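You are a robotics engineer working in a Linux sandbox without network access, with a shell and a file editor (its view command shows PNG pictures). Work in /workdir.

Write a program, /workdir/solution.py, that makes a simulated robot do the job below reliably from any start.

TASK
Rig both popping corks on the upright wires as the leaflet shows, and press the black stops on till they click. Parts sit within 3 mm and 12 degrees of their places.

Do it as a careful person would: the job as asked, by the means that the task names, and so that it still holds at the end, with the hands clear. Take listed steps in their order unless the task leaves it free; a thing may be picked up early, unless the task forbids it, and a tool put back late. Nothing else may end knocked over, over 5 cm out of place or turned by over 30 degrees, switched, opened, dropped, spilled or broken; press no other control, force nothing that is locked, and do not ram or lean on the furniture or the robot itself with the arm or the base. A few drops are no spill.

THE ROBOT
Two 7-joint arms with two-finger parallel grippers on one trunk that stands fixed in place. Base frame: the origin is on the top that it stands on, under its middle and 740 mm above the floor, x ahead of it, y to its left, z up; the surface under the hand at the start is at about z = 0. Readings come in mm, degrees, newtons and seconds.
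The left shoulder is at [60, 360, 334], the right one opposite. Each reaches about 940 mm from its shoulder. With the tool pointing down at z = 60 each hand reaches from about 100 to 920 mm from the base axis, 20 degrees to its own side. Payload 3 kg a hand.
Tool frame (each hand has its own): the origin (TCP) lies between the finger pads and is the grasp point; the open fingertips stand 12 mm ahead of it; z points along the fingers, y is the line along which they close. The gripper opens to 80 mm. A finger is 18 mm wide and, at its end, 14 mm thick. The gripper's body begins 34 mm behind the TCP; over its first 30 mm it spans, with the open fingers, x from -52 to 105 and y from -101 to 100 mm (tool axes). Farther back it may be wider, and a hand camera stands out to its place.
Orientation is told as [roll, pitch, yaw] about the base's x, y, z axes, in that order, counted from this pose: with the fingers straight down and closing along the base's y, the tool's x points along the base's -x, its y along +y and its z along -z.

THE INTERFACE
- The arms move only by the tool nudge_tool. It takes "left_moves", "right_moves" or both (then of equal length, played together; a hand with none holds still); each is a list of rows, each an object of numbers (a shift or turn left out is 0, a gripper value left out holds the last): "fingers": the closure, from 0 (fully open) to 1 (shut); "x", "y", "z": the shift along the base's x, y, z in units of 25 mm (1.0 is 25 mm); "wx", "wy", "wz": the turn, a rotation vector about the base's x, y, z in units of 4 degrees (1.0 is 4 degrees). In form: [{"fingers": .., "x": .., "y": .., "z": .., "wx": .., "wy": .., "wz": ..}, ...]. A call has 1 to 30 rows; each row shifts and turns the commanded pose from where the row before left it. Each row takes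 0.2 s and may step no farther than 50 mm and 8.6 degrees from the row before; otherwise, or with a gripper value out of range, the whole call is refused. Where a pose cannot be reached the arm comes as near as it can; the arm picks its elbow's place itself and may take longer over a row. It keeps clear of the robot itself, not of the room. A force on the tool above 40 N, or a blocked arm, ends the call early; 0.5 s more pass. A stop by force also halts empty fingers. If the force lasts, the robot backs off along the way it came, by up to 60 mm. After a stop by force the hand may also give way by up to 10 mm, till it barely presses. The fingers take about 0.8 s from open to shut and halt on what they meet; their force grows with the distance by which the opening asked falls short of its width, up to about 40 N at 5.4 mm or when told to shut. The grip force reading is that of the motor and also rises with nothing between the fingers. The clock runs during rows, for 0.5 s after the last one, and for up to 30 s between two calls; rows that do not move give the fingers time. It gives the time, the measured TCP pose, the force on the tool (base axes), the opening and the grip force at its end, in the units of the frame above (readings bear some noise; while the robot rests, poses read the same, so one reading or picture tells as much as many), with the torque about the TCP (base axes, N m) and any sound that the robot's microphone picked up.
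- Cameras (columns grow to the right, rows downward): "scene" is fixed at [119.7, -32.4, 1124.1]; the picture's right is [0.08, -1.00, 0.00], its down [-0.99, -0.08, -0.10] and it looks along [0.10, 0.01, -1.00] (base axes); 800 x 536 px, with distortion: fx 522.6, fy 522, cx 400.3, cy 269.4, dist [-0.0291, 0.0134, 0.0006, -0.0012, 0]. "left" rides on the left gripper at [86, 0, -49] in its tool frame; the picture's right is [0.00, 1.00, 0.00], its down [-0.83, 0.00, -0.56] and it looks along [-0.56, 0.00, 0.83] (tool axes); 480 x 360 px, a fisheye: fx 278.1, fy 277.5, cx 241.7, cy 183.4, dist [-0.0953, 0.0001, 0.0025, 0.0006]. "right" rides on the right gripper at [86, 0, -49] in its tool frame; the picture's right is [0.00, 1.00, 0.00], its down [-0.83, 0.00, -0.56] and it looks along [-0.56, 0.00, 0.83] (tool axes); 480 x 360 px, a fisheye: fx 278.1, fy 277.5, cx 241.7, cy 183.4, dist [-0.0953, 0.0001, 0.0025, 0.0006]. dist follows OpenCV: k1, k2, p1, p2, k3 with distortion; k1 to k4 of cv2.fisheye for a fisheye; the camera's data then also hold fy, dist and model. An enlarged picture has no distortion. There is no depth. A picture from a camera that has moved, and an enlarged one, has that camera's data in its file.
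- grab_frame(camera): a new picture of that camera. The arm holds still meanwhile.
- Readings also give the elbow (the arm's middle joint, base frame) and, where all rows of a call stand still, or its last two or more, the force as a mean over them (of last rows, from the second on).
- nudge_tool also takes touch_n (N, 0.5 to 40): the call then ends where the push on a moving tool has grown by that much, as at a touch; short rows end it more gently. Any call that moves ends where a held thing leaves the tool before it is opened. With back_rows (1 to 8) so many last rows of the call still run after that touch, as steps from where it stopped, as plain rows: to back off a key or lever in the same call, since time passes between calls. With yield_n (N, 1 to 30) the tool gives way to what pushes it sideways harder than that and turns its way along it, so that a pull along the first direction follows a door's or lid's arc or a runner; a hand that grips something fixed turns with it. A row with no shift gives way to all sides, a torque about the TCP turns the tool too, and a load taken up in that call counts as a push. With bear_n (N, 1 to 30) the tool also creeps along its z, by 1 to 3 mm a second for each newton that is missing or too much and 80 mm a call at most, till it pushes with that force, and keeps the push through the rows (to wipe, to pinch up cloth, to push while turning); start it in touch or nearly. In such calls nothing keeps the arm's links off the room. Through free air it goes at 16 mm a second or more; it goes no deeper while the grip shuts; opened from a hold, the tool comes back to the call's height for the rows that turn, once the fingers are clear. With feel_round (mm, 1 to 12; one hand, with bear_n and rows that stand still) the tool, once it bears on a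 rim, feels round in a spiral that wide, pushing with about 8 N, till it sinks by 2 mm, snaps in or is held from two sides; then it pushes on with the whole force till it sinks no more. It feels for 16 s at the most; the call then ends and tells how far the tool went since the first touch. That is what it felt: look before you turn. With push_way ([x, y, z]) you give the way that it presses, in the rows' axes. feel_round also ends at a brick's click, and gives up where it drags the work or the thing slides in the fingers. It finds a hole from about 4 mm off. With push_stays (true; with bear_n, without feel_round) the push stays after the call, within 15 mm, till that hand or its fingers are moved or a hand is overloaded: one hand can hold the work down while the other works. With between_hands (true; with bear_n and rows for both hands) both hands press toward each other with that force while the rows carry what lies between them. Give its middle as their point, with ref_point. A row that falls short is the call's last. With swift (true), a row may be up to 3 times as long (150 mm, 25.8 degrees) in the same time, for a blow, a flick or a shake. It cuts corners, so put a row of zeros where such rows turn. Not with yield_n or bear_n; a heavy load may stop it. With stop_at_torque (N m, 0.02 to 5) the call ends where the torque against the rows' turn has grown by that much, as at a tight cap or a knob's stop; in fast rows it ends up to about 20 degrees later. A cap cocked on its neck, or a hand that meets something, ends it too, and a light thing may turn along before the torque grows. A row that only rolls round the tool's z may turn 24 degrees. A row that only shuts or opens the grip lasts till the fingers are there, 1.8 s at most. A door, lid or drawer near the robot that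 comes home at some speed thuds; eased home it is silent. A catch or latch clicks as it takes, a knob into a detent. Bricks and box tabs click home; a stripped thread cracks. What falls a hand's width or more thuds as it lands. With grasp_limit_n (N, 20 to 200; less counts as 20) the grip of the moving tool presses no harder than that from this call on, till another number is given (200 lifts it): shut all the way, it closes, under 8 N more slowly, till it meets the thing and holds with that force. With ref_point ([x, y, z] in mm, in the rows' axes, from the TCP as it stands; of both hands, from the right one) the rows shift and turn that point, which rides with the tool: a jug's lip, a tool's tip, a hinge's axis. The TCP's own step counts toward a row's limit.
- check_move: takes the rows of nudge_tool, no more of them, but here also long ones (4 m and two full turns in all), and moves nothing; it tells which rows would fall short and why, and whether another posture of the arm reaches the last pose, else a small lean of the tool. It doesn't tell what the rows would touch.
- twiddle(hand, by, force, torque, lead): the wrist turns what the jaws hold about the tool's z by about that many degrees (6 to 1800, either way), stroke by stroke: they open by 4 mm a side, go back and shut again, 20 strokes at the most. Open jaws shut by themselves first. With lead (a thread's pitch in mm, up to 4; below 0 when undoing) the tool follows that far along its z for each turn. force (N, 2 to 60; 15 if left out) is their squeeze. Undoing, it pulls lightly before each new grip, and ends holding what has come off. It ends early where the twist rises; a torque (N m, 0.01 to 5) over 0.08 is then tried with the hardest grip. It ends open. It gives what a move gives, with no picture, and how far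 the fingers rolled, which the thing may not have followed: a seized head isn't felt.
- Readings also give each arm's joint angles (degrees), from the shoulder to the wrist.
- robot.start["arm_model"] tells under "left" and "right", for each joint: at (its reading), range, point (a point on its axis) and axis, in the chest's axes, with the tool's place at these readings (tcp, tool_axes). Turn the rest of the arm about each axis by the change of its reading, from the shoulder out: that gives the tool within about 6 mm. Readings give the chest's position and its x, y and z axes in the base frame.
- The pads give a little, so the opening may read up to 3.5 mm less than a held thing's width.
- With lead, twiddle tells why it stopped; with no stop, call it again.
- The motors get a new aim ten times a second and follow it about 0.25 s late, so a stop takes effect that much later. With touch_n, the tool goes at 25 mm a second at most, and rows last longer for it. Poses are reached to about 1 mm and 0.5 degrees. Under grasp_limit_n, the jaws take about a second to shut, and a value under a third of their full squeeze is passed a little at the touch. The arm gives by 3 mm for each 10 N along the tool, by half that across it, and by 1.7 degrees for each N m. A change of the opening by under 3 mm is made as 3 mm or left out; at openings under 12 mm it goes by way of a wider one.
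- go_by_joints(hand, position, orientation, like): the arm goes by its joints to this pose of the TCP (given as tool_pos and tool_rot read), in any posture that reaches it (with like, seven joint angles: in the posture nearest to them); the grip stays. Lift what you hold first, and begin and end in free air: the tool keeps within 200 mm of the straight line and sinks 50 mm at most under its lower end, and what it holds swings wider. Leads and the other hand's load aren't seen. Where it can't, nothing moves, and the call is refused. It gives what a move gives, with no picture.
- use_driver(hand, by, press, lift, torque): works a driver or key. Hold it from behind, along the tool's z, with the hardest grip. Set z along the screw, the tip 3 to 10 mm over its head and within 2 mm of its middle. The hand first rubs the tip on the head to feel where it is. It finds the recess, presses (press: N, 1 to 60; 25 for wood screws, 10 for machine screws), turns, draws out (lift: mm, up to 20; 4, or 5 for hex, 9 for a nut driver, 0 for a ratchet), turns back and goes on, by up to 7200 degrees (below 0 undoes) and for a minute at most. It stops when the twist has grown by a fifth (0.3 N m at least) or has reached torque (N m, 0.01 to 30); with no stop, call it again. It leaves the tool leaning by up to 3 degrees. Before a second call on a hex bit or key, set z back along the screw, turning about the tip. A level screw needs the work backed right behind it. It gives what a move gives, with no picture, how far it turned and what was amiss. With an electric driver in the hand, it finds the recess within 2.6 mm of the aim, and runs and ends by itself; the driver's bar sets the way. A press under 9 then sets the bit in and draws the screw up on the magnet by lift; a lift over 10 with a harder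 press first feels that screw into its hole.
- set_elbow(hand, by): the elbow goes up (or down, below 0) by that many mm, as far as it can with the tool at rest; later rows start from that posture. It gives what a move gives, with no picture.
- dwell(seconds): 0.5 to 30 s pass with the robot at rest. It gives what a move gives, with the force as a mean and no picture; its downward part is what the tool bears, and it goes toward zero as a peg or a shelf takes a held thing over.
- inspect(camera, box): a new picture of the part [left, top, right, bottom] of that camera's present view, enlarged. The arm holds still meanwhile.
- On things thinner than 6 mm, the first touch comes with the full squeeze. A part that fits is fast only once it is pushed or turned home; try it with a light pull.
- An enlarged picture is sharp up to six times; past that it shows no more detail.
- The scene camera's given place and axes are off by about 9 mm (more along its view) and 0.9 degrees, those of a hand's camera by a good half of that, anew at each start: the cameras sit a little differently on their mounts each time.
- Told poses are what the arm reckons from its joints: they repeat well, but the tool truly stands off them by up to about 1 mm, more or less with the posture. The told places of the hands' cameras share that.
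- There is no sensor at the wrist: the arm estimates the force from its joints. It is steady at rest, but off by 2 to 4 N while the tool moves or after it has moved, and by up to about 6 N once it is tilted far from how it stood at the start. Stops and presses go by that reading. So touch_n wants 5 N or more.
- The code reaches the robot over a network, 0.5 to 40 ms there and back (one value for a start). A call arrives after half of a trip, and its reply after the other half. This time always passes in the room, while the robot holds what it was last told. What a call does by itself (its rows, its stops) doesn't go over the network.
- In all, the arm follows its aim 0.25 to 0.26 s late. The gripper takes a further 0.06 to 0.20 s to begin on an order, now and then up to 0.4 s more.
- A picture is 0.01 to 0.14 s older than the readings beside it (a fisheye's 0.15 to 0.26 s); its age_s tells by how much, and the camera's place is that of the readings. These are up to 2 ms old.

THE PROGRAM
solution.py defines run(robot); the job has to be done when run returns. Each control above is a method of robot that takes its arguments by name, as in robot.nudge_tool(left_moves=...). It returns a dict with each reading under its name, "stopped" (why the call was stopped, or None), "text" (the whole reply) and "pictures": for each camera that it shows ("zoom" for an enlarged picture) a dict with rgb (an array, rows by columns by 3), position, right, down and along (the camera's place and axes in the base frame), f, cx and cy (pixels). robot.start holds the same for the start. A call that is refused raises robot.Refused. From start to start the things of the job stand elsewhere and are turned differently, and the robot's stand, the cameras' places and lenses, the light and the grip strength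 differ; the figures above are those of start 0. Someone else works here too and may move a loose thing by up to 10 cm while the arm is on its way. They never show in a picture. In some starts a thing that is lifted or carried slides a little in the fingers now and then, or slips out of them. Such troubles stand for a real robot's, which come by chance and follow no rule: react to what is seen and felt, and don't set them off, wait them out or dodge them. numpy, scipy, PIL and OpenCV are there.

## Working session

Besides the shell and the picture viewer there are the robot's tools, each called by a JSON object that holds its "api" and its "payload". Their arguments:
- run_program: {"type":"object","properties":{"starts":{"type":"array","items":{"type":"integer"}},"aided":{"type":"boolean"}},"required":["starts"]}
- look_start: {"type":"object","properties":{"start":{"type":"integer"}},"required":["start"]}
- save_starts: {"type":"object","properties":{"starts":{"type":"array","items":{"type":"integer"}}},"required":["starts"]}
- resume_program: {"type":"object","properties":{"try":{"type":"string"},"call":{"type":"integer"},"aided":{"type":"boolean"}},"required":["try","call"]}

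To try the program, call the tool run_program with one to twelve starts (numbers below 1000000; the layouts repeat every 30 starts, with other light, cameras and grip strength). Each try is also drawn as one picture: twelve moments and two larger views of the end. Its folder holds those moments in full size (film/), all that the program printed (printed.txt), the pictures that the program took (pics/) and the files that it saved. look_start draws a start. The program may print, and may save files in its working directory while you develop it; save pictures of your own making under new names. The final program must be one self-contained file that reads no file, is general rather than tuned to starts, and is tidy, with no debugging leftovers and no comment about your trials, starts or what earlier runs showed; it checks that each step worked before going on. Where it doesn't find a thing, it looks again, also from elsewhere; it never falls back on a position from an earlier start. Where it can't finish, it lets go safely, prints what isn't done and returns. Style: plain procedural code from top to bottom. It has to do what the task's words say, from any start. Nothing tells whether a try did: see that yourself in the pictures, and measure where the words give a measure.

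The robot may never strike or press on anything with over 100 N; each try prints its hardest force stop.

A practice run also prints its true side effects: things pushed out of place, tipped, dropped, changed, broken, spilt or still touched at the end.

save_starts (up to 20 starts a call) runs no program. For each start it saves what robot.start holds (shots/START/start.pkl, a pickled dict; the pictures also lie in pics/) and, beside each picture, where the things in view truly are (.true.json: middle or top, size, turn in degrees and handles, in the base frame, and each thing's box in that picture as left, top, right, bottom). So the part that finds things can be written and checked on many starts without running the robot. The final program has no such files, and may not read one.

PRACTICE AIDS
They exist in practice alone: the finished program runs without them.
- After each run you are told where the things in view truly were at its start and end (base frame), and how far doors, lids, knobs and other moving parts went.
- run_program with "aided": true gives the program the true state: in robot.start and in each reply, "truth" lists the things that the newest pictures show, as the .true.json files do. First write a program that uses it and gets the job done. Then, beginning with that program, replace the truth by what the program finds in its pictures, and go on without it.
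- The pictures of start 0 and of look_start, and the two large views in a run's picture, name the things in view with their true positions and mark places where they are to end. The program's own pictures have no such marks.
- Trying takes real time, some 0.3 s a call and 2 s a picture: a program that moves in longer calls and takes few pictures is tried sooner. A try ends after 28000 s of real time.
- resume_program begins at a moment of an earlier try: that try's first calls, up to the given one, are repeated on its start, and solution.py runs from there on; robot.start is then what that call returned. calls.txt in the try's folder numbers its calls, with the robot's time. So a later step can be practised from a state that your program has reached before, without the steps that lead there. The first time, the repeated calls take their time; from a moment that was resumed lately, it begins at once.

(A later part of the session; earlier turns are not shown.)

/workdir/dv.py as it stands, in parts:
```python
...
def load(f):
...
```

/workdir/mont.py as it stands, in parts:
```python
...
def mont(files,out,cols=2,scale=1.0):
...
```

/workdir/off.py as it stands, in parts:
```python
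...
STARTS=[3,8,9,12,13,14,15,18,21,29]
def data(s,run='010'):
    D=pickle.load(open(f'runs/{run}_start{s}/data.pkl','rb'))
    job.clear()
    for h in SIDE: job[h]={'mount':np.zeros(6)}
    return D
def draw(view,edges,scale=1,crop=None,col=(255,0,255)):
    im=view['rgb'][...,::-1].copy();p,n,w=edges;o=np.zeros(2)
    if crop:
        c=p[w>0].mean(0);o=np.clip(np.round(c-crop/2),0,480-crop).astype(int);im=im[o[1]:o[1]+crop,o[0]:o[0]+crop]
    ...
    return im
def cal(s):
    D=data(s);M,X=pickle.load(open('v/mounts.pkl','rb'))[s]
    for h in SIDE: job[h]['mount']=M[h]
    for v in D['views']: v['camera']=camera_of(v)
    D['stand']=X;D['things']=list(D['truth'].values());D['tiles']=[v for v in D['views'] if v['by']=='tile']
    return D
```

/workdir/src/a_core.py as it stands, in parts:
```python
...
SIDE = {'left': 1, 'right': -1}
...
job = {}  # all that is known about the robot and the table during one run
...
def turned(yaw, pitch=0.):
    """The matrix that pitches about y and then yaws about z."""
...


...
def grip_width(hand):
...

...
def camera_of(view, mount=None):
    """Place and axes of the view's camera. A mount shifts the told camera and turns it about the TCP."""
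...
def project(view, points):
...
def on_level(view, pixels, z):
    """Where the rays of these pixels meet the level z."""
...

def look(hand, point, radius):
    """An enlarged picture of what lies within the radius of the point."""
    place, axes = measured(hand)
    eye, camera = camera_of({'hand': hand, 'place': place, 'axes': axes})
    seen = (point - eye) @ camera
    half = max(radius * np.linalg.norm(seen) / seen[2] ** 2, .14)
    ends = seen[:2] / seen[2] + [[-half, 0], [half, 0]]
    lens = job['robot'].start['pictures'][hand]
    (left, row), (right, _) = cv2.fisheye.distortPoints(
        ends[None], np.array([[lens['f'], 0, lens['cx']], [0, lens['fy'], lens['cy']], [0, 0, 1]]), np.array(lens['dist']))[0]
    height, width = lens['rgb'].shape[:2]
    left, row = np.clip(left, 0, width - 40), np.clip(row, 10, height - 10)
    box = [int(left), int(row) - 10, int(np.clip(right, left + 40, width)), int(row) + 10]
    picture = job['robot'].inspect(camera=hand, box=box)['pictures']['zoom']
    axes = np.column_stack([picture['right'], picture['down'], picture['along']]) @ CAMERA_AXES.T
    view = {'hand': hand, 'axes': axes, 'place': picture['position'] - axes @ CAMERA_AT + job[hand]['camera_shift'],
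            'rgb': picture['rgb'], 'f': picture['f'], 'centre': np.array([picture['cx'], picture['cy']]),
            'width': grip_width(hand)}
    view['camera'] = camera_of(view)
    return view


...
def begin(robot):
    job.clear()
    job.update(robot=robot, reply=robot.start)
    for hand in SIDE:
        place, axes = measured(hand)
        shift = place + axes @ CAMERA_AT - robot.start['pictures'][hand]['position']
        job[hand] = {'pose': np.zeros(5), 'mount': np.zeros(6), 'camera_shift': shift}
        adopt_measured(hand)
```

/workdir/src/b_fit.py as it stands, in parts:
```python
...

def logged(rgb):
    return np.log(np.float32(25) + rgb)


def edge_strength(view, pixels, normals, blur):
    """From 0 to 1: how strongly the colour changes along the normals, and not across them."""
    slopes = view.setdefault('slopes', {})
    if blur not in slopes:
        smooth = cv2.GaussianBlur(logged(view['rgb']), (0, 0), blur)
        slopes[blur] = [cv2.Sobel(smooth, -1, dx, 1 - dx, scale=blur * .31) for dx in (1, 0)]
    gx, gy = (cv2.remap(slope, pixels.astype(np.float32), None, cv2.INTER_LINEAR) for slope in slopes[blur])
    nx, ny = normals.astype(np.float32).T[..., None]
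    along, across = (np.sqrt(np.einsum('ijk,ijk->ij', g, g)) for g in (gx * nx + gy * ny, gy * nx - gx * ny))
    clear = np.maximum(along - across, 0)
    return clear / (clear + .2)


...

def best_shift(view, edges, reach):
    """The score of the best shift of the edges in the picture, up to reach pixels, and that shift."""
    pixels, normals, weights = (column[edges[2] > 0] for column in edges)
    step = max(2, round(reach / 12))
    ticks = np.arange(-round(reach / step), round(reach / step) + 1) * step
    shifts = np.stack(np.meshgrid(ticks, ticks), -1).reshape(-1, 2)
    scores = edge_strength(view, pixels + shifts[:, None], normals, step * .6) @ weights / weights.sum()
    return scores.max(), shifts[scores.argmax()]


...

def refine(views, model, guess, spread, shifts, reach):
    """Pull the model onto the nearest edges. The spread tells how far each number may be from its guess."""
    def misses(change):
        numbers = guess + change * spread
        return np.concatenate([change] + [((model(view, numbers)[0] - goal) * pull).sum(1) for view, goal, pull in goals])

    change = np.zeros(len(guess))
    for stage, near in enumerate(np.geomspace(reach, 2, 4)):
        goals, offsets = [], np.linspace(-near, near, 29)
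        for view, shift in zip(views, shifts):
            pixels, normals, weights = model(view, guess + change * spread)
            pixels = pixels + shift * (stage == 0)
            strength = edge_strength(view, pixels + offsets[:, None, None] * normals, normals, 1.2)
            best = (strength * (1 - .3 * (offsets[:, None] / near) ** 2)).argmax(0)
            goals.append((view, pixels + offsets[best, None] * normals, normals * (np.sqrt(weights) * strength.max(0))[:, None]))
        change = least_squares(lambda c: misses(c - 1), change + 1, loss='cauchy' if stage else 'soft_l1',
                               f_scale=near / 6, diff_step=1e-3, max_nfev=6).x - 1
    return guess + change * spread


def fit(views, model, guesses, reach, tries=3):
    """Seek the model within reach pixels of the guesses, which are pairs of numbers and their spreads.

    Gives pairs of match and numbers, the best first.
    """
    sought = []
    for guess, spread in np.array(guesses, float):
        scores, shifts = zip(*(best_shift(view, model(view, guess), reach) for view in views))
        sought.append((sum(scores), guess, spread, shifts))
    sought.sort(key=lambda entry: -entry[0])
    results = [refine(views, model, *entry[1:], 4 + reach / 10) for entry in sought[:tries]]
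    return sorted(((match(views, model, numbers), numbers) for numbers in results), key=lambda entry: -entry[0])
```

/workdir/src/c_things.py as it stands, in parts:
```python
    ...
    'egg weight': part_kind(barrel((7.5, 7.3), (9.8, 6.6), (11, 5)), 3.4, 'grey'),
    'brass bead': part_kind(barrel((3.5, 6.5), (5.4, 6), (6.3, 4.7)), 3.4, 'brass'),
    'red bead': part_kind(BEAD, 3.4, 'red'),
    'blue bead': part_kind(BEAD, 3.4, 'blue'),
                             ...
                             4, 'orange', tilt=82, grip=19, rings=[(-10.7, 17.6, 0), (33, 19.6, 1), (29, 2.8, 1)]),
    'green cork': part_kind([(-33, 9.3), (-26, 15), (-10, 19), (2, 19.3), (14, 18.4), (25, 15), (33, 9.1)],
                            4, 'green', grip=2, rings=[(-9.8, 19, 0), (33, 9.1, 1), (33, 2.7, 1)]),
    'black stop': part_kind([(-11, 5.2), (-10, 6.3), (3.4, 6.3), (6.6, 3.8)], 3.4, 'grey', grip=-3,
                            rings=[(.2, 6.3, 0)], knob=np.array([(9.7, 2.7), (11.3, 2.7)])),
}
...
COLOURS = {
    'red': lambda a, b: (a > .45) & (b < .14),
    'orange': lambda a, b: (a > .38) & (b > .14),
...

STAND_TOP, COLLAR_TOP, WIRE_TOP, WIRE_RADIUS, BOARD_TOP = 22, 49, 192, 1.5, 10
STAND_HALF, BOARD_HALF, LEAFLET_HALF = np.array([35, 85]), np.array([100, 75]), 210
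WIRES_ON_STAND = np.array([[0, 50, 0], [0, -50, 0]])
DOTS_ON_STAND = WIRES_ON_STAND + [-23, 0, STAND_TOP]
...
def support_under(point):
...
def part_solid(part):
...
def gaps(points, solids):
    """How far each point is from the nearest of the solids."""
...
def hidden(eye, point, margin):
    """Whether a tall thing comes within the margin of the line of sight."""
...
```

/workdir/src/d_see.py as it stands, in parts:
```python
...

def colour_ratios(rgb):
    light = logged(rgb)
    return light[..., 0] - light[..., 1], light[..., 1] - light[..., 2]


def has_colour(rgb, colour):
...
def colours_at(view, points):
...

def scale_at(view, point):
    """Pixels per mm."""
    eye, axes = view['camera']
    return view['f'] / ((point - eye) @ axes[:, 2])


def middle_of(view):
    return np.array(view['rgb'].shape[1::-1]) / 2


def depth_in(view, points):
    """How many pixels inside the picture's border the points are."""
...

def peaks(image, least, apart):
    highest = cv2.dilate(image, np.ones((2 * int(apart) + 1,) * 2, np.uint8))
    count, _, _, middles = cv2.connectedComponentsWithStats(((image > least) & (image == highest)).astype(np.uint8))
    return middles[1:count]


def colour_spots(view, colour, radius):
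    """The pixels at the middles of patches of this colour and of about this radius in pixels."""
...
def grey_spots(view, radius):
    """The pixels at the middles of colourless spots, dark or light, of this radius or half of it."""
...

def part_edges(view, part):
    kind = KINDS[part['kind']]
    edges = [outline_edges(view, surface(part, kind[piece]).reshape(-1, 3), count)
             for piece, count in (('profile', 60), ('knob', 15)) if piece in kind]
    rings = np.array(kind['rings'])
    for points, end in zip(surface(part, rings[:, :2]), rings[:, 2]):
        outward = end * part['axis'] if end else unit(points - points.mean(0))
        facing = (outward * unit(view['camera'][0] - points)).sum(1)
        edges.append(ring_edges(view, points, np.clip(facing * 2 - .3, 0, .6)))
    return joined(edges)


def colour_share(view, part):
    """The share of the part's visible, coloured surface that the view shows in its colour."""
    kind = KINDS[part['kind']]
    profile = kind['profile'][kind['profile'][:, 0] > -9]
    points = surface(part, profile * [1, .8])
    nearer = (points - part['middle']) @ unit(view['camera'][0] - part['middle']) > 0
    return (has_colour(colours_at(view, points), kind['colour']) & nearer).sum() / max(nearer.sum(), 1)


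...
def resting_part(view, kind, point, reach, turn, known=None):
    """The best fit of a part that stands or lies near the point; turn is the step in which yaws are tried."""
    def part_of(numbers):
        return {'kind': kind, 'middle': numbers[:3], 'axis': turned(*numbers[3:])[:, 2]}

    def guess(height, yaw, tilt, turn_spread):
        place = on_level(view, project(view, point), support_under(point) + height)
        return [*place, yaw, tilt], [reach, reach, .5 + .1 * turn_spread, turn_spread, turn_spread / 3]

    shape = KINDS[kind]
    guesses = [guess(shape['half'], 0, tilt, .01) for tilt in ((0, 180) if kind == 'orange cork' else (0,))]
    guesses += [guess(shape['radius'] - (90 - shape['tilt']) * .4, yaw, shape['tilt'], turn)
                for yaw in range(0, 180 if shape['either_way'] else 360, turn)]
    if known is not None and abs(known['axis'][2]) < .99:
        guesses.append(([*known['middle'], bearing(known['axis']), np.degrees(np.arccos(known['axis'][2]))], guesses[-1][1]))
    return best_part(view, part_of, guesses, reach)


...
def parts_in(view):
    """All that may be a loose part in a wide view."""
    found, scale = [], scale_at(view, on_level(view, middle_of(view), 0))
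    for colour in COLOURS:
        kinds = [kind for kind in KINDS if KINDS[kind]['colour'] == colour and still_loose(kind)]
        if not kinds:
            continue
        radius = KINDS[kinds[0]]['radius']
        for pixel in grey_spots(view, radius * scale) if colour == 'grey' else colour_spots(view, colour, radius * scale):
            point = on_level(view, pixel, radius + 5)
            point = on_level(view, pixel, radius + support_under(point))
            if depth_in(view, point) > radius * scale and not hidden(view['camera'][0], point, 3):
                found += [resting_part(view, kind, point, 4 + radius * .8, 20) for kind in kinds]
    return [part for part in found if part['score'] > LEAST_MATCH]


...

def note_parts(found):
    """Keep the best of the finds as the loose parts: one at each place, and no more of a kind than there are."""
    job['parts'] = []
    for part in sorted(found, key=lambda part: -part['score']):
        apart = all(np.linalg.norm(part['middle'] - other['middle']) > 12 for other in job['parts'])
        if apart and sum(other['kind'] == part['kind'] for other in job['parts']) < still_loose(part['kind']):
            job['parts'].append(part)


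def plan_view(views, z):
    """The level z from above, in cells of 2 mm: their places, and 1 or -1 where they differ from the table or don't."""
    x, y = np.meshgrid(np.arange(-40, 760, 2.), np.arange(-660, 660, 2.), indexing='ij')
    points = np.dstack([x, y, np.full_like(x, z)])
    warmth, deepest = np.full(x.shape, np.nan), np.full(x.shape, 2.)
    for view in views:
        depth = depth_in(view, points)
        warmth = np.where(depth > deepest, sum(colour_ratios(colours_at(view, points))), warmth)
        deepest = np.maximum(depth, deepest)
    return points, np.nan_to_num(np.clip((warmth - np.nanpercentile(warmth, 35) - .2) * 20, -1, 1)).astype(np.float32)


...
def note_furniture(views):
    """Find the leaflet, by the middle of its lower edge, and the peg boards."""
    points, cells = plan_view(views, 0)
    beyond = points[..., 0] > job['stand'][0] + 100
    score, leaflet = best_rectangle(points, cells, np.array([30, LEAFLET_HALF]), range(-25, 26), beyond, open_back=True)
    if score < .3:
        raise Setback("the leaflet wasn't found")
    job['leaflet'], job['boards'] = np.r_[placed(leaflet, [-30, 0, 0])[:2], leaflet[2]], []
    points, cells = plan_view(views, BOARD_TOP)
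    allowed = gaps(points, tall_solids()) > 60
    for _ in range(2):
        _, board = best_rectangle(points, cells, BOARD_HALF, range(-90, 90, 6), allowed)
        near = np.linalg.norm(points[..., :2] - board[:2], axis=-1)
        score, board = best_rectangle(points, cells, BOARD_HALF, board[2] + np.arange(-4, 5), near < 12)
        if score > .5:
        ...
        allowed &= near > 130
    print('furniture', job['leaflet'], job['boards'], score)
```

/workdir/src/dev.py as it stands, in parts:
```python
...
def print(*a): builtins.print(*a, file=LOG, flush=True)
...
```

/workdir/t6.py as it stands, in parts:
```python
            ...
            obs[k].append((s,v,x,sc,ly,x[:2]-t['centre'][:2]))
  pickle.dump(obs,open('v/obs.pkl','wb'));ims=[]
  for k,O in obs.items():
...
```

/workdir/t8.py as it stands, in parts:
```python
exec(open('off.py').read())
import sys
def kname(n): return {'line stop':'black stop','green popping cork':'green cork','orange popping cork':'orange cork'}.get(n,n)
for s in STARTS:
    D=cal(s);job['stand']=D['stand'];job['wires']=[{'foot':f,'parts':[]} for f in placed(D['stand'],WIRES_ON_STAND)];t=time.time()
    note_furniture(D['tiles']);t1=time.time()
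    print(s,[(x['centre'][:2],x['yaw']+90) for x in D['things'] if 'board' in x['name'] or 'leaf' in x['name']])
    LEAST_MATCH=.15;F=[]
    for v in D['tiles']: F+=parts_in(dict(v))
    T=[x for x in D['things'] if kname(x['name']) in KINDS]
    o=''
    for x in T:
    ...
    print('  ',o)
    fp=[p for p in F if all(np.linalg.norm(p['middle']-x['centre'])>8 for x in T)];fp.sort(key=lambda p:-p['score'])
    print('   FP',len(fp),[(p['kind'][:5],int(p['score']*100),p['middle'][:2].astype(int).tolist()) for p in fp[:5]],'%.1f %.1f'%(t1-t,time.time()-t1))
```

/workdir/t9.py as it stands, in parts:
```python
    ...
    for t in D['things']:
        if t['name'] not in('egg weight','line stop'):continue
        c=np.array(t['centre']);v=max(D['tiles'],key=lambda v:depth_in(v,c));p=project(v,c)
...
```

View /workdir/v/a.png

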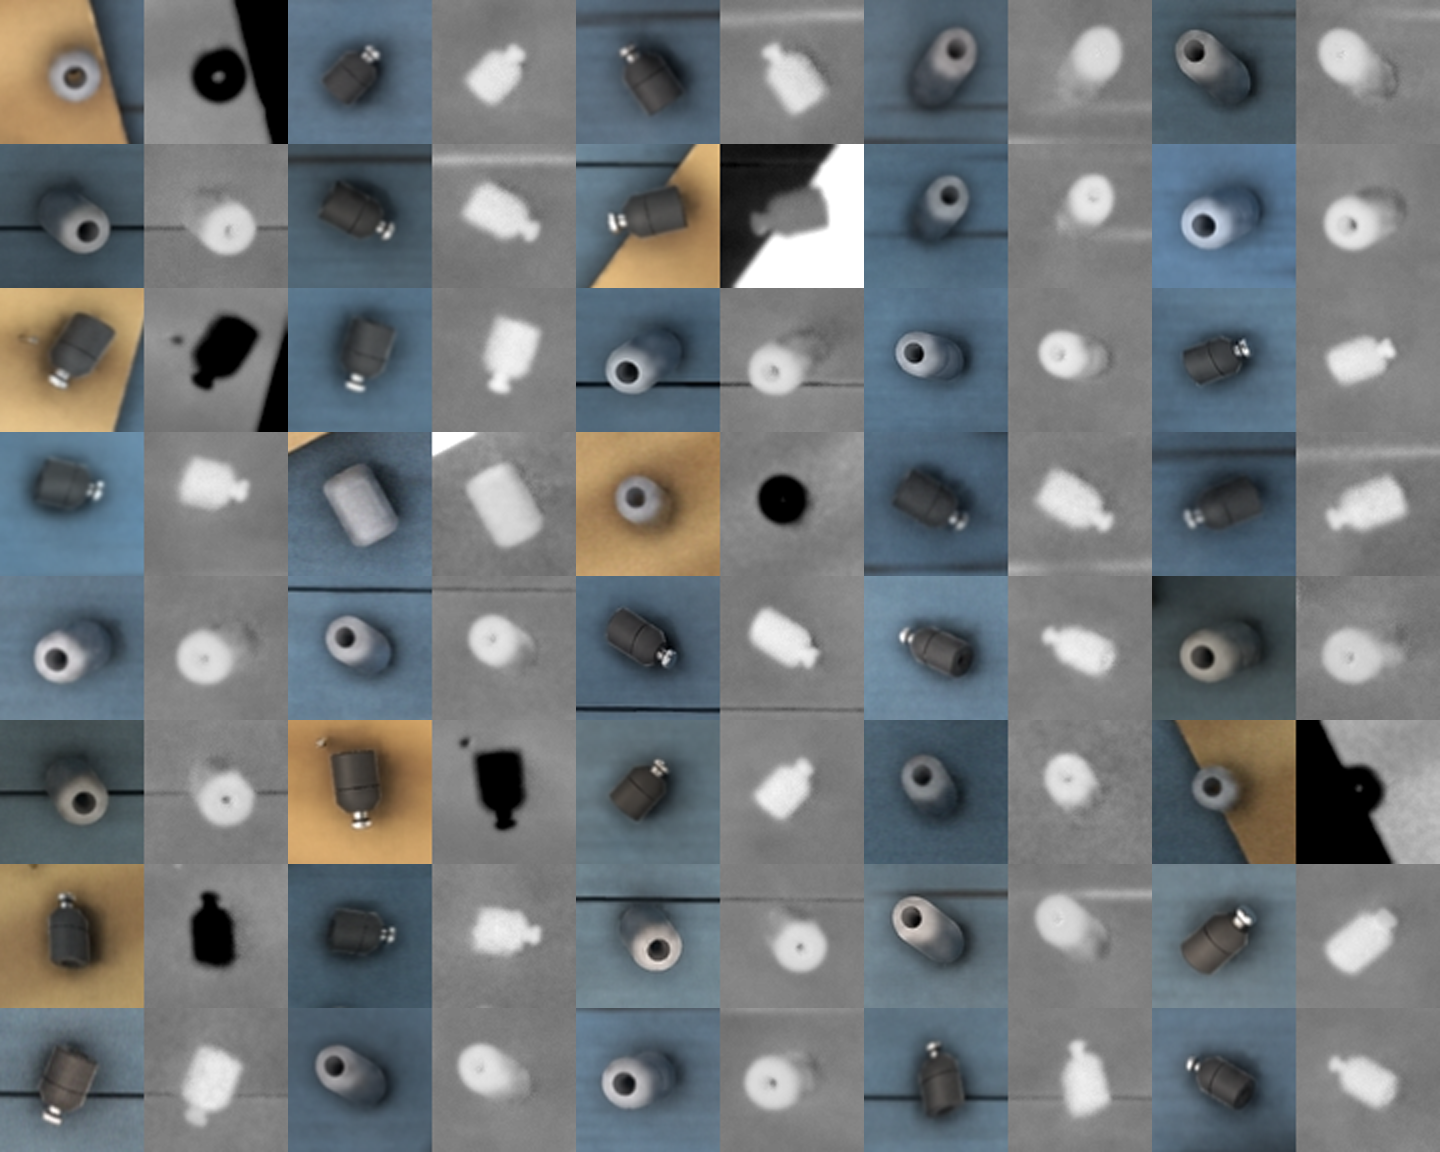

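```bash
cd /workdir && python3 - <<'E'
s=open('src/b_fit.py').read()
s=s.replace('''def logged(rgb):
    return np.log(np.float32(25) + rgb)


''','')
s=s.replace('''        smooth = cv2.GaussianBlur(logged(view['rgb']), (0, 0), blur)
''','''        smooth = cv2.GaussianBlur(cv2.transform(view['tones'], EDGE_CHANNELS), (0, 0), blur)
''')
s=s.replace('''    clear = np.maximum(along - across, 0)
    return clear / (clear + .2)''','''    clear = np.maximum(along - across, 0)
    return clear ** 1.5 / (clear ** 1.5 + .1)''')
s=s.replace('''def edge_strength(''','''EDGE_CHANNELS = np.array([[1.2, 1.2, 0], [.6, -.6, 0], [0, 0, .7]])  # colour counts more than shade


def edge_strength(''')
s=s.replace("from the middle","")
open('src/b_fit.py','w').write(s)
s=open('src/a_core.py').read()
s=s.replace('''def look(hand, point, radius):''','''def tones_of(rgb, cast):
    """The logarithms of red over green, of green over blue and of the brightness, less the camera's cast."""
    return cv2.transform(np.log(np.float32(8) + rgb), np.array([[1, -1, 0], [0, 1, -1], [.3, .4, .3]])) - np.float32(cast)


def look(hand, point, radius):''')
s=s.replace("""            'rgb': picture['rgb'], 'f': picture['f'], 'centre': np.array([picture['cx'], picture['cy']]),
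            'width': grip_width(hand)}""","""            'tones': tones_of(picture['rgb'], job[hand]['cast']), 'width': grip_width(hand),
            'f': picture['f'], 'centre': np.array([picture['cx'], picture['cy']])}""")
s=s.replace("'mount': np.zeros(6), 'camera_shift': shift}","'mount': np.zeros(6), 'cast': np.zeros(3), 'camera_shift': shift}")
open('src/a_core.py','w').write(s)
s=open('src/d_see.py').read()
a=s.index('def colour_ratios');b=s.index('def scale_at')
s=s[:a]+'''def has_colour(tones, colour):
    return COLOURS[colour](tones[..., 0], tones[..., 1])


def tones_at(view, points):
    return cv2.remap(view['tones'], project(view, points).astype(np.float32), None, cv2.INTER_LINEAR)


'''+s[b:]
s=s.replace("view['rgb'].shape","view['tones'].shape")
a=s.index('def peaks');b=s.index('def part_edges')
s=s[:a]+'''def spots(view, colour, radius):
    """The pixels at the middles of patches of this colour that have about this radius in pixels."""
    patches = has_colour(cv2.GaussianBlur(view['tones'], (0, 0), 1), colour).astype(np.float32)
    share = cv2.GaussianBlur(patches, (0, 0), radius * .7) - cv2.GaussianBlur(patches, (0, 0), radius * 2)
    highest = cv2.dilate(share, np.ones((2 * int(radius * 1.5) + 1,) * 2, np.uint8))
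    return cv2.connectedComponentsWithStats(((share > .22) & (share == highest)).astype(np.uint8))[3][1:]


'''+s[b:]
s=s.replace("colours_at(view, points), kind","tones_at(view, points), kind")
s=s.replace("grey_spots(view, radius * scale) if colour == 'grey' else colour_spots(view, colour, radius * scale)","spots(view, colour, radius * scale)")
s=s.replace("sum(colour_ratios(colours_at(view, points)))","tones_at(view, points)[..., :2].sum(-1)")
s=s.replace("np.clip((warmth - np.nanpercentile(warmth, 35) - .2) * 20, -1, 1)","np.clip((warmth + .15) * 20, -1, 1)")
open('src/d_see.py','w').write(s)
s=open('off.py').read()
s=s.replace("    for v in D['views']: v['camera']=camera_of(v)\n","""    for h in SIDE:
        T=np.concatenate([tones_of(v['rgb'][::4,::4],0).reshape(-1,3) for v in D['views'] if v['hand']==h and v['by']=='tile'][2:4]);w=T[:,:2].sum(1)
        job[h]['cast']=np.r_[np.median(T[w<np.percentile(w,60),:2],0)-[-.23,-.15],0]
    for v in D['views']: v['camera']=camera_of(v);v['tones']=tones_of(v['rgb'],job[v['hand']]['cast'])
""")
open('off.py','w').write(s)
E
cat > t7.py <<'E'
exec(open('off.py').read())
obs=pickle.load(open('v/obs.pkl','rb'));casts={}
for s in STARTS:
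    cal(s);casts[s]={h:job[h]['cast'] for h in SIDE}
im=np.full((900,1100,3),40,np.uint8)
def plot(L,col):
    for l in L[np.random.permutation(len(L))[:30]]: cv2.circle(im,(int(350+l[0]*400),int(560-l[1]*300)),1,col,-1)
C={'bead':(0,0,255),'brass':(0,255,255),'egg':(255,255,255),'stop':(255,0,255),'green':(0,255,0),'orange':(0,128,255)}
N={'bead':'red bead','brass':'brass bead','egg':'egg weight','stop':'black stop','green':'green cork','orange':'orange cork'}
W={}
for k,O in obs.items():
    for s,v,x,sc,ly,e in O:
        v['tones']=cv2.GaussianBlur(tones_of(v['rgb'],casts[s][v['hand']]),(0,0),1)
        p=part_edges(v,dict(kind=N[k],middle=x[:3],axis=turned(*x[3:])[:,2]))[0][:60];c=p.mean(0)
        q=np.round(c+(p-c)*.75).astype(int);o=np.clip(np.round(c+(p-c)*1.8).astype(int),0,479)
        A=v['tones'][q[:,1],q[:,0]];B=v['tones'][o[:,1],o[:,0]][::6];plot(A,C[k]);plot(B,(200,120,0));W.setdefault(k,[]).append(A);W.setdefault('bg',[]).append(B);del v['tones']
for k in('egg','stop','bg'): A=np.concatenate(W[k]);print(k,np.percentile(A[:,0]+A[:,1],[2,10,30,50,70,80,90,98]))
for a in np.arange(-1,2,.25):
    cv2.putText(im,'%.2f'%a,(int(350+a*400)-10,890),0,.35,(255,255,255));cv2.putText(im,'%.2f'%a,(0,int(560-a*300)),0,.35,(255,255,255))
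cv2.imwrite('v/a.png',im)
E
python3 t7.py
```

```text
egg [-0.38 -0.33 -0.21 -0.1  -0.08 -0.07 -0.06  0.28]
stop [-0.13 -0.1  -0.08 -0.06 -0.05 -0.04 -0.02  0.04]
bg [-0.43 -0.41 -0.39 -0.37 -0.35 -0.34  0.47  0.55]
```

View /workdir/v/a.png

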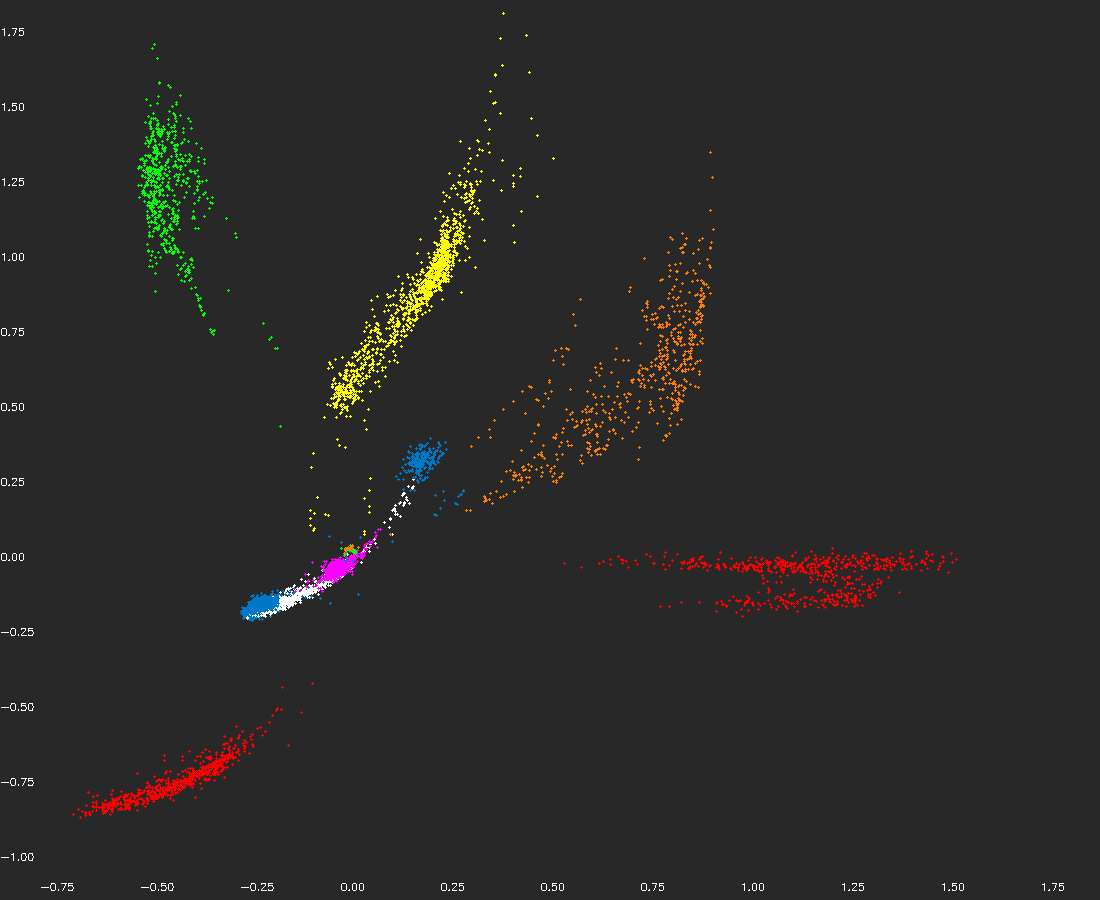

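```bash
cd /workdir && sed -i 's/-\[-.23,-.15\]/-[-.19,-.12]/' off.py && python3 - <<'E'
s=open('src/c_things.py').read()
a=s.index("    'red': lambda");b=s.index("}\n\nSTAND_TOP")
s=s[:a]+'''    'red': lambda a, b: (a > .5) & (b < .15),
    'orange': lambda a, b: (a > .38) & (b > .15),
    'green': lambda a, b: (a < -.15) & (b > .45),
    'blue': lambda a, b: (b < -.35) & (a < .1),
    'brass': lambda a, b: (b - a > .33) & (a > -.15),
    'grey': lambda a, b: (np.abs(a + b) < .17) & (np.abs(a - b) < .15),
'''+s[b:]
open('src/c_things.py','w').write(s)
s=open('src/d_see.py').read()
s=s.replace("    print('furniture', job['leaflet'], job['boards'], score)\n","")
open('src/d_see.py','w').write(s)
s=open('t8.py').read()
s=s.replace("    print(s,[(x['centre'][:2],x['yaw']+90) for x in D['things'] if 'board' in x['name'] or 'leaf' in x['name']])\n","    print(s,job['leaflet'],job['boards'])\n")
s=s.replace("fp=[p for p in F if all(np.linalg.norm(p['middle']-x['centre'])>8 for x in T)]","fp=[p for p in F if all(np.linalg.norm(p['middle']-x['centre'])>8 for x in T)]").replace("in STARTS:","in (map(int,sys.argv[1:]) if sys.argv[1:] else STARTS):")
open('t8.py','w').write(s)
E
export OMP_NUM_THREADS=1; (python3 t8.py 3 8 9 12 13 > v/o1.txt & python3 t8.py 14 15 18 21 29 > v/o2.txt; wait); cat v/o1.txt v/o2.txt
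```

```text
3 [594.02 -56.95  -2.  ] [array([402., 320.,  15.]), array([ 430., -208.,    1.])]
   egg w:64(47) brass:86,86 orang:81,81 red b:88,88 brass:83,84,75 green:75 blue :74,78 black:35,32(33) black:31,31(32) egg w:46,45(31) 
   FP 41 [('green', 73, [498, 344]), ('black', 47, [115, 39]), ('egg w', 37, [194, -650]), ('egg w', 36, [465, -24]), ('brass', 33, [599, -645])] 2.8 22.4
8 [ 558.04 -119.57    3.  ] [array([ 394., -316.,  -37.]), array([380., 176.,   1.])]
   egg w:51,56,59,47(37) brass:86,89 orang:86 red b:90,90 egg w:53,49(39) brass:89,86 green:80,83 blue :75,78 black:36,35(32) black:45(35) 
   FP 46 [('black', 49, [143, 152]), ('egg w', 42, [438, 86]), ('egg w', 40, [458, 86]), ('egg w', 36, [342, -65]), ('egg w', 35, [452, 98])] 2.6 23.3
9 [560.02 -28.95  -2.  ] [array([342., 314.,  -7.]), array([ 380., -204.,  -13.])]
   egg w:53,48(37) brass:89,88 orang:82,83 red b:86,85 egg w:48,51(45) brass:88,85 green:84,78 blue :76,77,79,79 black:50,49 black:38,32(31) 
   FP 58 [('egg w', 46, [394, -139]), ('egg w', 45, [395, -154]), ('egg w', 39, [171, 205]), ('egg w', 35, [187, -664]), ('egg w', 34, [171, 202])] 3.2 28.0
12 [588.   143.48   1.  ] [array([380., 324.,   0.]), array([ 378., -146.,    1.])]
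   egg w:50,51(39) brass:86,75 orang:88,82 red b:91,89,89,89 egg w:53,71,71,46(53) brass:90,85 green:79,74 blue :78,79 black:36,39 black:28,30(32) 
   FP 42 [('egg w', 45, [284, -61]), ('egg w', 42, [278, -61]), ('egg w', 42, [308, 194]), ('egg w', 37, [309, 180]), ('egg w', 35, [191, -646])] 2.9 23.2
13 [544. -42.   0.] [array([316., 274.,  28.]), array([ 380., -196.,    1.])]
   egg w:63,54 brass:87 orang:87,86 red b:85,87 egg w:59,61(50) brass:88,85 green:78 blue :72,73 black:34,34(37) black:32,34(31) 
   FP 47 [('brass', 85, [219, 31]), ('black', 42, [441, 282]), ('black', 41, [439, 298]), ('brass', 33, [601, -646]), ('egg w', 31, [191, -657])] 2.7 23.3
14 [ 558. -132.    0.] [array([ 416., -374.,  -14.]), array([402., 108.,   8.])]
   egg w:46,55(46) brass:88,86,88,88 orang:65 red b:92,88 egg w:56,55(42) brass:86,88 green: blue :77,82 black:42,42(31) black:38,39,40(40) 
   FP 45 [('orang', 72, [337, -382]), ('egg w', 41, [202, -292]), ('black', 40, [354, 627]), ('black', 39, [309, -104]), ('black', 39, [382, 615])] 2.8 20.9
15 [568.16  19.14  -6.  ] [array([380., 274.,   1.]), array([ 382., -156.,  -11.])]
   egg w:49,60(48) orang:70,79 red b:88,89 egg w:45,47(32) green:77,70 blue :79 black:54,50 black:39,40(39) brass:85,88 brass:85,86 
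   FP 58 [('egg w', 47, [394, -76]), ('egg w', 47, [388, -176]), ('egg w', 45, [387, -190]), ('egg w', 40, [482, -32]), ('brass', 34, [614, -644])] 2.7 24.9
18 [426.02  34.95   2.  ] [array([ 234., -220.,   23.]), array([256., 312.,  26.])]
   egg w:49,49(30) brass:86 orang:76 red b:89,91,88 egg w:57,71(58) brass:89,85 green:75,73,56 blue :78,78,77,81 black:46(36) black:32(33) 
   FP 58 [('brass', 84, [115, -6]), ('black', 52, [213, -274]), ('egg w', 49, [196, -283]), ('egg w', 34, [267, 140]), ('black', 33, [169, 30])] 3.0 31.1
21 [ 594.02 -189.05    2.  ] [array([392., 158.,   2.]), array([ 376., -284.,   -1.])]
   egg w:48,46(32) brass:84 orang:84,76 red b:86,87,89 egg w:54,60,61,45(42) brass:88,85 green:68 blue :77,68 black:40,36(26) black:33,38(32) 
   FP 35 [('green', 64, [365, 190]), ('egg w', 42, [485, -75]), ('egg w', 39, [590, -317]), ('egg w', 34, [265, -214]), ('egg w', 33, [588, -315])] 2.8 19.9
29 [548. 146.   0.] [array([352., 244.,  -1.]), array([ 330., -196.,    1.])]
   egg w:53,59,60,45(44) brass:88,87,87,87 orang:88,87 red b:86,88 egg w:46,51(42) brass:86,90 green:67,68,77 blue :69,78,62 black:30(38) black:34(36) 
   FP 57 [('black', 39, [185, -244]), ('black', 33, [274, -19]), ('black', 30, [172, -664]), ('egg w', 30, [608, 394]), ('egg w', 29, [603, 646])] 2.9 29.6
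```

```bash
cd /workdir && python3 - <<'E'
s=open('src/b_fit.py').read()
a=s.index('def refine');b=s.index('def fit(')
s=s[:a]+'''def refine(views, model, guess, spread, shifts, reach):
    """Pull the model onto the nearest edges. The spread tells how far each number may be from its guess."""
    change, ones = np.zeros(len(guess)), np.eye(len(guess))
    for stage, near in enumerate(np.geomspace(reach, 2, 5)):
        numbers, offsets, slopes, misses, trust = guess + change * spread, np.linspace(-near, near, 33), [], [], []
        for view, shift in zip(views, shifts):
            pixels, normals, weights = model(view, numbers)
            shift = shift * (stage == 0)
            strength = edge_strength(view, pixels + shift + offsets[:, None, None] * normals, normals, 1.2)
            misses.append(normals @ shift + offsets[(strength * (1 - .2 * (offsets[:, None] / near) ** 2)).argmax(0)])
            trust.append(weights * strength.max(0) ** 2 / 2)
            slopes.append([((model(view, numbers + nudge * spread / 100)[0] - pixels) * normals).sum(1) * 100 for nudge in ones])
        slopes, misses, trust = np.hstack(slopes), np.hstack(misses), np.hstack(trust)
        left = 0
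        for _ in range(4):
            weighed = slopes * trust / (1 + (4 * left / near) ** 2)
            step = np.linalg.solve(weighed @ slopes.T + ones, weighed @ misses - change)
            left = misses - step @ slopes
        change += step
    return guess + change * spread


'''+s[b:]
s=s.replace("[[1.2, 1.2, 0], [.6, -.6, 0], [0, 0, .7]]","[[1.8, 1.8, 0], [.6, -.6, 0], [0, 0, .8]]")
open('src/b_fit.py','w').write(s)
s=open('src/d_see.py').read()
s=s.replace('''        place = on_level(view, project(view, point), support_under(point) + height)
''','''        pixel = project(view, point)
        place = on_level(view, pixel, support_under(on_level(view, pixel, height + BOARD_TOP / 2)) + height)
''')
s=s.replace('''            point = on_level(view, pixel, radius + 5)
            point = on_level(view, pixel, radius + support_under(point))
''','''            point = on_level(view, pixel, radius + support_under(on_level(view, pixel, radius)))
''')
open('src/d_see.py','w').write(s)
s=open('t8.py').read()
s=s.replace("for v in D['tiles']: F+=parts_in(dict(v))","""for v in D['tiles']:
        f=parts_in(dict(v));F+=f
        for p in f:p['v']=v""")
s+="""    for p in [p for p in F if p['kind']=='black stop' and p not in [] and any(np.linalg.norm(p['middle']-x['centre'])<8 for x in T if x['name']=='line stop')][:4]+fp[:4]:
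        im=draw(p['v'],part_edges(p['v'],p),3,64);cv2.putText(im,'%s %d'%(p['kind'][:5],p['score']*100),(3,12),0,.45,(255,255,255));ims.append(im)
mont(ims,'v/a%s.png'%sys.argv[1],8)
"""
s=s.replace("import sys\n","import sys\nims=[]\n")
open('t8.py','w').write(s)
E
export OMP_NUM_THREADS=1; (python3 t8.py 3 8 9 12 13 > v/o1.txt & python3 t8.py 14 15 18 21 29 > v/o2.txt; wait); cat v/o1.txt v/o2.txt | grep -v array
```

```text
   egg w:74(61) brass:91,90 orang:85,88 red b:93,93 brass:89,90,82 green:79,78 blue :82,86 black:45,42(43) black:41,41(41) egg w:52,50(37) 
   FP 61 [('black', 36, [195, -651]), ('egg w', 35, [191, -646]), ('brass', 31, [209, -646]), ('brass', 31, [599, -646]), ('egg w', 30, [606, 343])] 2.7 8.9
   egg w:56,62,64,53(42) brass:90,93 orang:91 red b:93,93 egg w:57,54(44) brass:93,91! green:84,88 blue :83,85 black:46,45(40) black:51(41) 
   FP 66 [('egg w', 43, [436, 91]), ('egg w', 42, [458, 86]), ('egg w', 38, [452, 98]), ('black', 35, [145, 148]), ('brass', 34, [346, -91])] 2.5 9.2
   egg w:59,53(44) brass:92,92 orang:88,89 red b:91,89 egg w:54,56(52) brass:91,89! green:88,82 blue :84,85,86,86 black:59,57(44) black:47,43(41) 
   FP 75 [('egg w', 41, [170, 205]), ('egg w', 39, [187, -663]), ('egg w', 38, [164, 211]), ('egg w', 37, [159, 189]), ('black', 35, [171, 206])] 2.6 11.4
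   egg w:54,56(47) brass:90,80 orang:92,88 red b:94,92,92,93 egg w:58,78,78,53(64) brass:93,89! green:83,79 blue :85,86 black:48,50(40) black:41,40(40) 
   FP 59 [('egg w', 50, [284, -61]), ('egg w', 50, [278, -61]), ('black', 36, [278, -61]), ('black', 35, [300, 155]), ('black', 35, [284, -62])] 2.8 9.9
   egg w:70,61(46) brass:91!,90! orang:91,91 red b:89,91 egg w:68,70(61) brass:91,91! green:83 blue :80,82 black:41,43(42) black:41,45(40) 
   FP 62 [('black', 36, [193, -651]), ('egg w', 36, [188, -646]), ('egg w', 33, [284, -112]), ('egg w', 33, [285, -112]), ('egg w', 31, [609, 658])] 2.6 9.9
   egg w:51,61(53) brass:92,90,91!,91 orang:75,69 red b:94,91 egg w:62,61(51) brass:89,92 green: blue :85,88 black:52,51(40) black:45,44,50,50(49) 
   FP 49 [('black', 45, [354, 627]), ('egg w', 29, [276, -262]), ('black', 28, [378, 593]), ('black', 28, [584, 146]), ('brass', 28, [164, 576])] 2.7 8.5
   egg w:53,66(54) orang:75,83 red b:91,92 egg w:50,52(40) green:81,75 blue :86 black:62,58(42) black:49,50(49) brass:89,92 brass:90!,90! 
   FP 70 [('egg w', 53, [393, -73]), ('egg w', 43, [482, -32]), ('egg w', 37, [278, -105]), ('egg w', 37, [188, -645]), ('egg w', 36, [277, -109])] 2.6 10.0
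   egg w:55,54(46) brass:89!,90 orang:80 red b:93,94,91 egg w:65,79(67) brass:92,89! green:79,77,60 blue :85,85,84,88 black:59,55(46) black:41,42(43) 
   FP 86 [('egg w', 48, [263, 140]), ('black', 36, [144, -662]), ('egg w', 36, [144, -662]), ('black', 32, [613, -654]), ('egg w', 31, [616, -341])] 2.5 12.7
   egg w:54,51(37) brass:89 orang:89,84 red b:89,91,93 egg w:59,65,66,49(48) brass:92,90! green:71,65 blue :84,79 black:44,45(36) black:43,45(39) 
   FP 41 [('egg w', 44, [590, -317]), ('egg w', 41, [264, -214]), ('egg w', 37, [588, -315]), ('black', 36, [273, -216]), ('black', 34, [188, 144])] 2.9 8.6
   egg w:59,64,65,50(51) brass:92,91!,91!,91 orang:92,91 red b:90!,92 egg w:52,58(42) brass:90,93 green:72,72,81 blue :78,86,71 black:41,47(45) black:41,44(47) 
   FP 84 [('black', 34, [172, -661]), ('egg w', 32, [219, -126]), ('egg w', 32, [242, -104]), ('egg w', 32, [603, 646]), ('egg w', 31, [604, 396])] 2.9 12.2
```

View /workdir/v/a3.png

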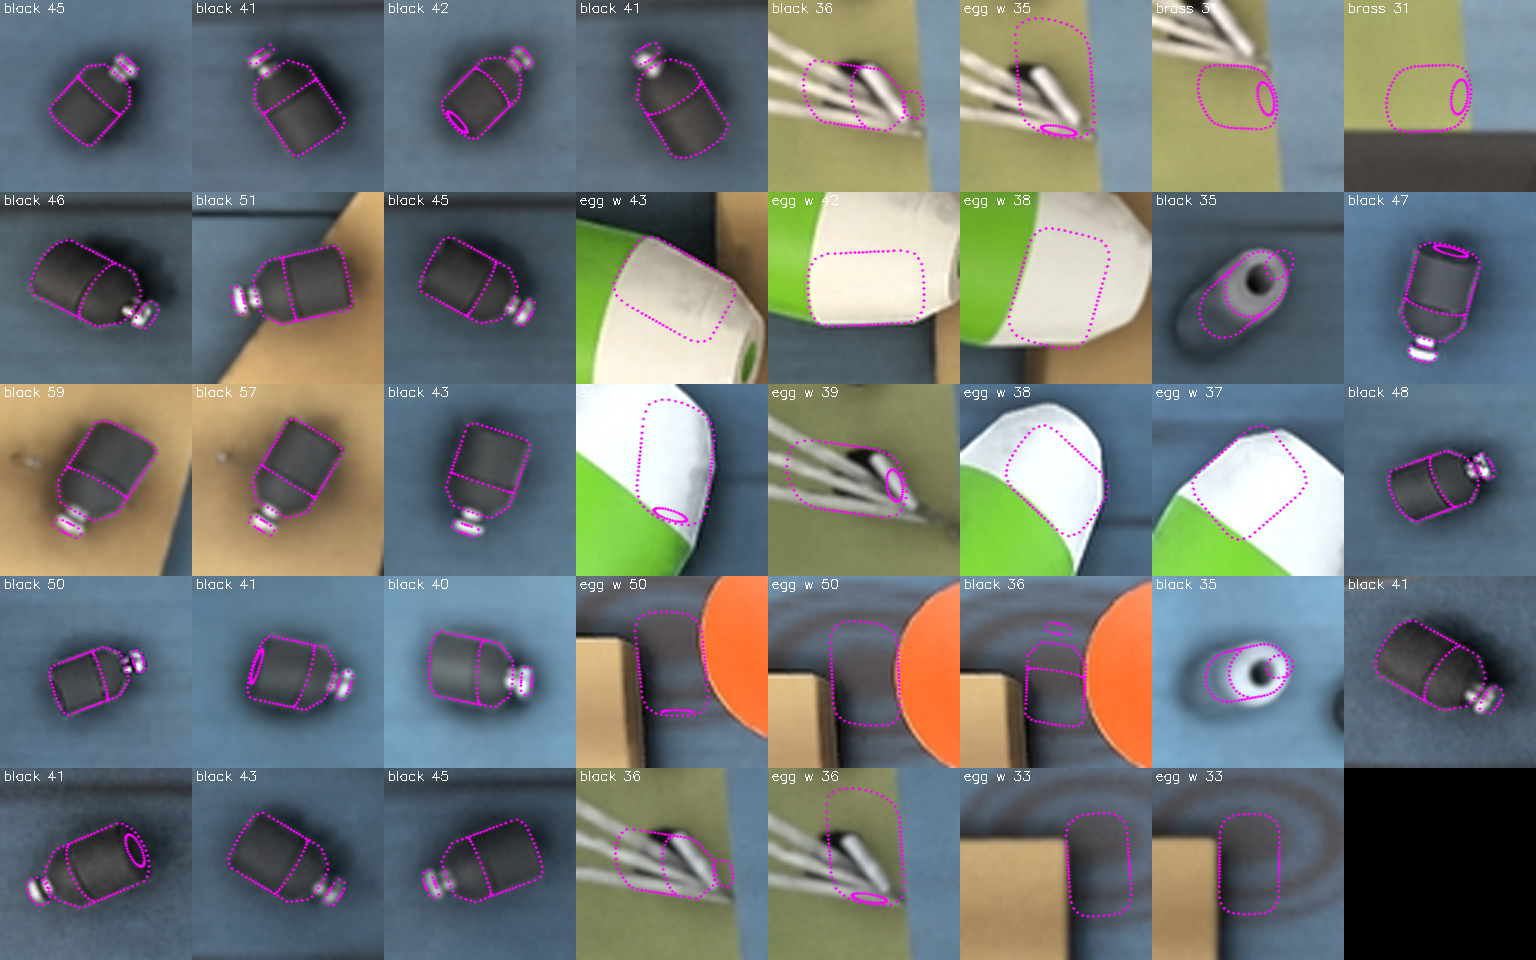

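```bash
cd /workdir && python3 - <<'E'
s=open('src/b_fit.py').read()
a=s.index('def best_shift');b=s.index('def refine')
s=s[:a]+'''def match_of(strength, weights):
    """About 1 for a whole outline and 0 for none; the lesser edges add to it or take from it."""
    return .5 + (np.minimum(strength / .6, .85 + strength * .2) - .5) @ weights / (weights == 1).sum()


def best_shift(view, edges, reach):
    """The match at the best shift of the edges in the picture, up to reach pixels, and that shift."""
    pixels, normals, weights = (column[edges[2] > 0] for column in edges)
    step = max(2, round(reach / 12))
    ticks = np.arange(-round(reach / step), round(reach / step) + 1) * step
    shifts = np.stack(np.meshgrid(ticks, ticks), -1).reshape(-1, 2)
    scores = match_of(edge_strength(view, pixels + shifts[:, None], normals, step * .6), weights)
    return scores.max(), shifts[scores.argmax()]


def match(views, model, numbers):
    """The match of the model in the worst of the views."""
    edges = [model(view, numbers) for view in views]
    return min(match_of(edge_strength(view, p[None], n, 1.2)[0], w) for view, (p, n, w) in zip(views, edges))


'''+s[b:]
open('src/b_fit.py','w').write(s)
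s=open('src/c_things.py').read()
s=s.replace("rings=[(.2, 6.3, 0)], knob","rings=[], knob")
open('src/c_things.py','w').write(s)
s=open('src/d_see.py').read()
a=s.index('def note_parts');b=s.index('def plan_view')
s=s[:a]+'''def note_parts(found):
    """Keep the best find at each place as the loose parts, the best first."""
    job['parts'] = []
    for part in sorted(found, key=lambda part: -part['score']):
        if all(gaps(part['middle'], [part_solid(other)]) > 3 for other in job['parts']):
            job['parts'].append(part)


'''+s[b:]
s=s.replace("if depth_in(view, point) > radius * scale and not hidden(view['camera'][0], point, 3):","if depth_in(view, point) > radius * scale and abs(point[1]) < 620 and not hidden(view['camera'][0], point, 3):")
open('src/d_see.py','w').write(s)
s=open('t8.py').read()
s=s.replace("    fp=[p for p in F if","    note_parts(F);fp=[p for p in job['parts'] if").replace("LEAST_MATCH=.15","LEAST_MATCH=.4")
open('t8.py','w').write(s)
E
export OMP_NUM_THREADS=1; (python3 t8.py 3 8 9 12 13 > v/o1.txt & python3 t8.py 14 15 18 21 29 > v/o2.txt; wait); cat v/o1.txt v/o2.txt | grep -v array
```

```text
   egg w:116(90) brass:122,120 orang:136,140 red b:104,105 brass:121,121,118 green:133,133 blue :120,121 black:78,78(73) black:73,74(69) egg w:86,82(57) 
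   FP 8 [('black', 51, [278, -117]), ('egg w', 48, [442, -350]), ('black', 46, [603, 401]), ('black', 43, [616, -617]), ('egg w', 42, [607, 594])] 2.8 8.3
   egg w:91,99,100,87(62) brass:120,122 orang:144 red b:122,122 egg w:85,82(64) brass:123,117 green:112,109 blue :120,120 black:78,79(64) black:81(56) 
   FP 9 [('black', 54, [142, 151]), ('egg w', 50, [275, -211]), ('egg w', 47, [441, -448]), ('egg w', 47, [613, -348]), ('egg w', 44, [586, 140])] 2.6 8.7
   egg w:93,84(67) brass:121,122 orang:141,139 red b:122,120 egg w:83,83(78) brass:122,120 green:109,113 blue :120,120,121,121 black:86,85(69) black:76,76(66) 
   FP 8 [('egg w', 49, [277, -140]), ('egg w', 49, [441, -349]), ('black', 49, [276, -116]), ('black', 47, [612, -255]), ('black', 47, [597, -391])] 2.4 9.2
   egg w:79,81(70) brass:121,109 orang:142,138 red b:123,122,121,123 egg w:89,118,118,86(94) brass:123,120 green:135,134 blue :120,120 black:82,87(67) black:75,69(66) 
   FP 8 [('egg w', 66, [278, -61]), ('black', 51, [267, -75]), ('black', 46, [443, -300]), ('brass', 46, [601, -592]), ('egg w', 44, [604, -158])] 2.4 8.5
   egg w:97,95(76) brass:120,118 orang:143,140 red b:119,122 egg w:107,109(85) brass:121,119 green:137 blue :119,119 black:71,78(69) black:76,77(64) 
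   FP 6 [('egg w', 48, [442, -350]), ('black', 48, [272, -125]), ('egg w', 45, [284, -112]), ('black', 43, [612, 335]), ('black', 42, [612, 585])] 2.7 8.5
   egg w:79,90(78) brass:122,120,120,121 orang:128,106 red b:123,121 egg w:99,98(79) brass:119,122 green: blue :120,121 black:85,84(66) black:85,75,84,85(81) 
   FP 7 [('black', 52, [278, -259]), ('black', 46, [445, -496]), ('egg w', 45, [602, -362]), ('black', 44, [588, -604]), ('black', 43, [378, 593])] 2.7 7.7
   egg w:82,106(83) orang:112,101 red b:122,121 egg w:75,80(60) green:135,122 blue :121 black:91,88(59) black:82,82(79) brass:120,122 brass:119,122 
   FP 10 [('egg w', 72, [393, -73]), ('black', 56, [604, -219]), ('egg w', 52, [277, -109]), ('egg w', 52, [587, -216]), ('black', 49, [272, -138])] 2.5 8.9
   egg w:86,83(70) brass:116,122 orang:129 red b:123,123,121 egg w:106,119(94) brass:122,117 green:132,121,92 blue :120,120,119,121 black:89,86(69) black:71,75(69) 
   FP 8 [('egg w', 45, [179, -109]), ('black', 44, [614, -399]), ('egg w', 44, [616, -341]), ('black', 42, [620, 344]), ('black', 41, [619, 394])] 2.6 9.9
   egg w:81,76(55) brass:121 orang:140,138 red b:119,120,122 egg w:96,102,102,76(71) brass:122,116 green:128,120 blue :101,108 black:74,79(61) black:76,83(63) 
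   FP 12 [('egg w', 60, [590, -316]), ('egg w', 59, [264, -214]), ('black', 53, [185, 147]), ('egg w', 47, [278, -201]), ('egg w', 46, [442, -450])] 2.4 7.1
   egg w:93,98,100,81(76) brass:122,120,121,122 orang:143,144 red b:120,122 egg w:79,93(65) brass:119,123 green:116,117,133 blue :105,102,103 black:75,86(76) black:76,76(73) 
   FP 11 [('black', 52, [226, 153]), ('egg w', 49, [242, -104]), ('egg w', 47, [219, -126]), ('egg w', 47, [555, -215]), ('egg w', 46, [561, -249])] 2.5 10.0
```

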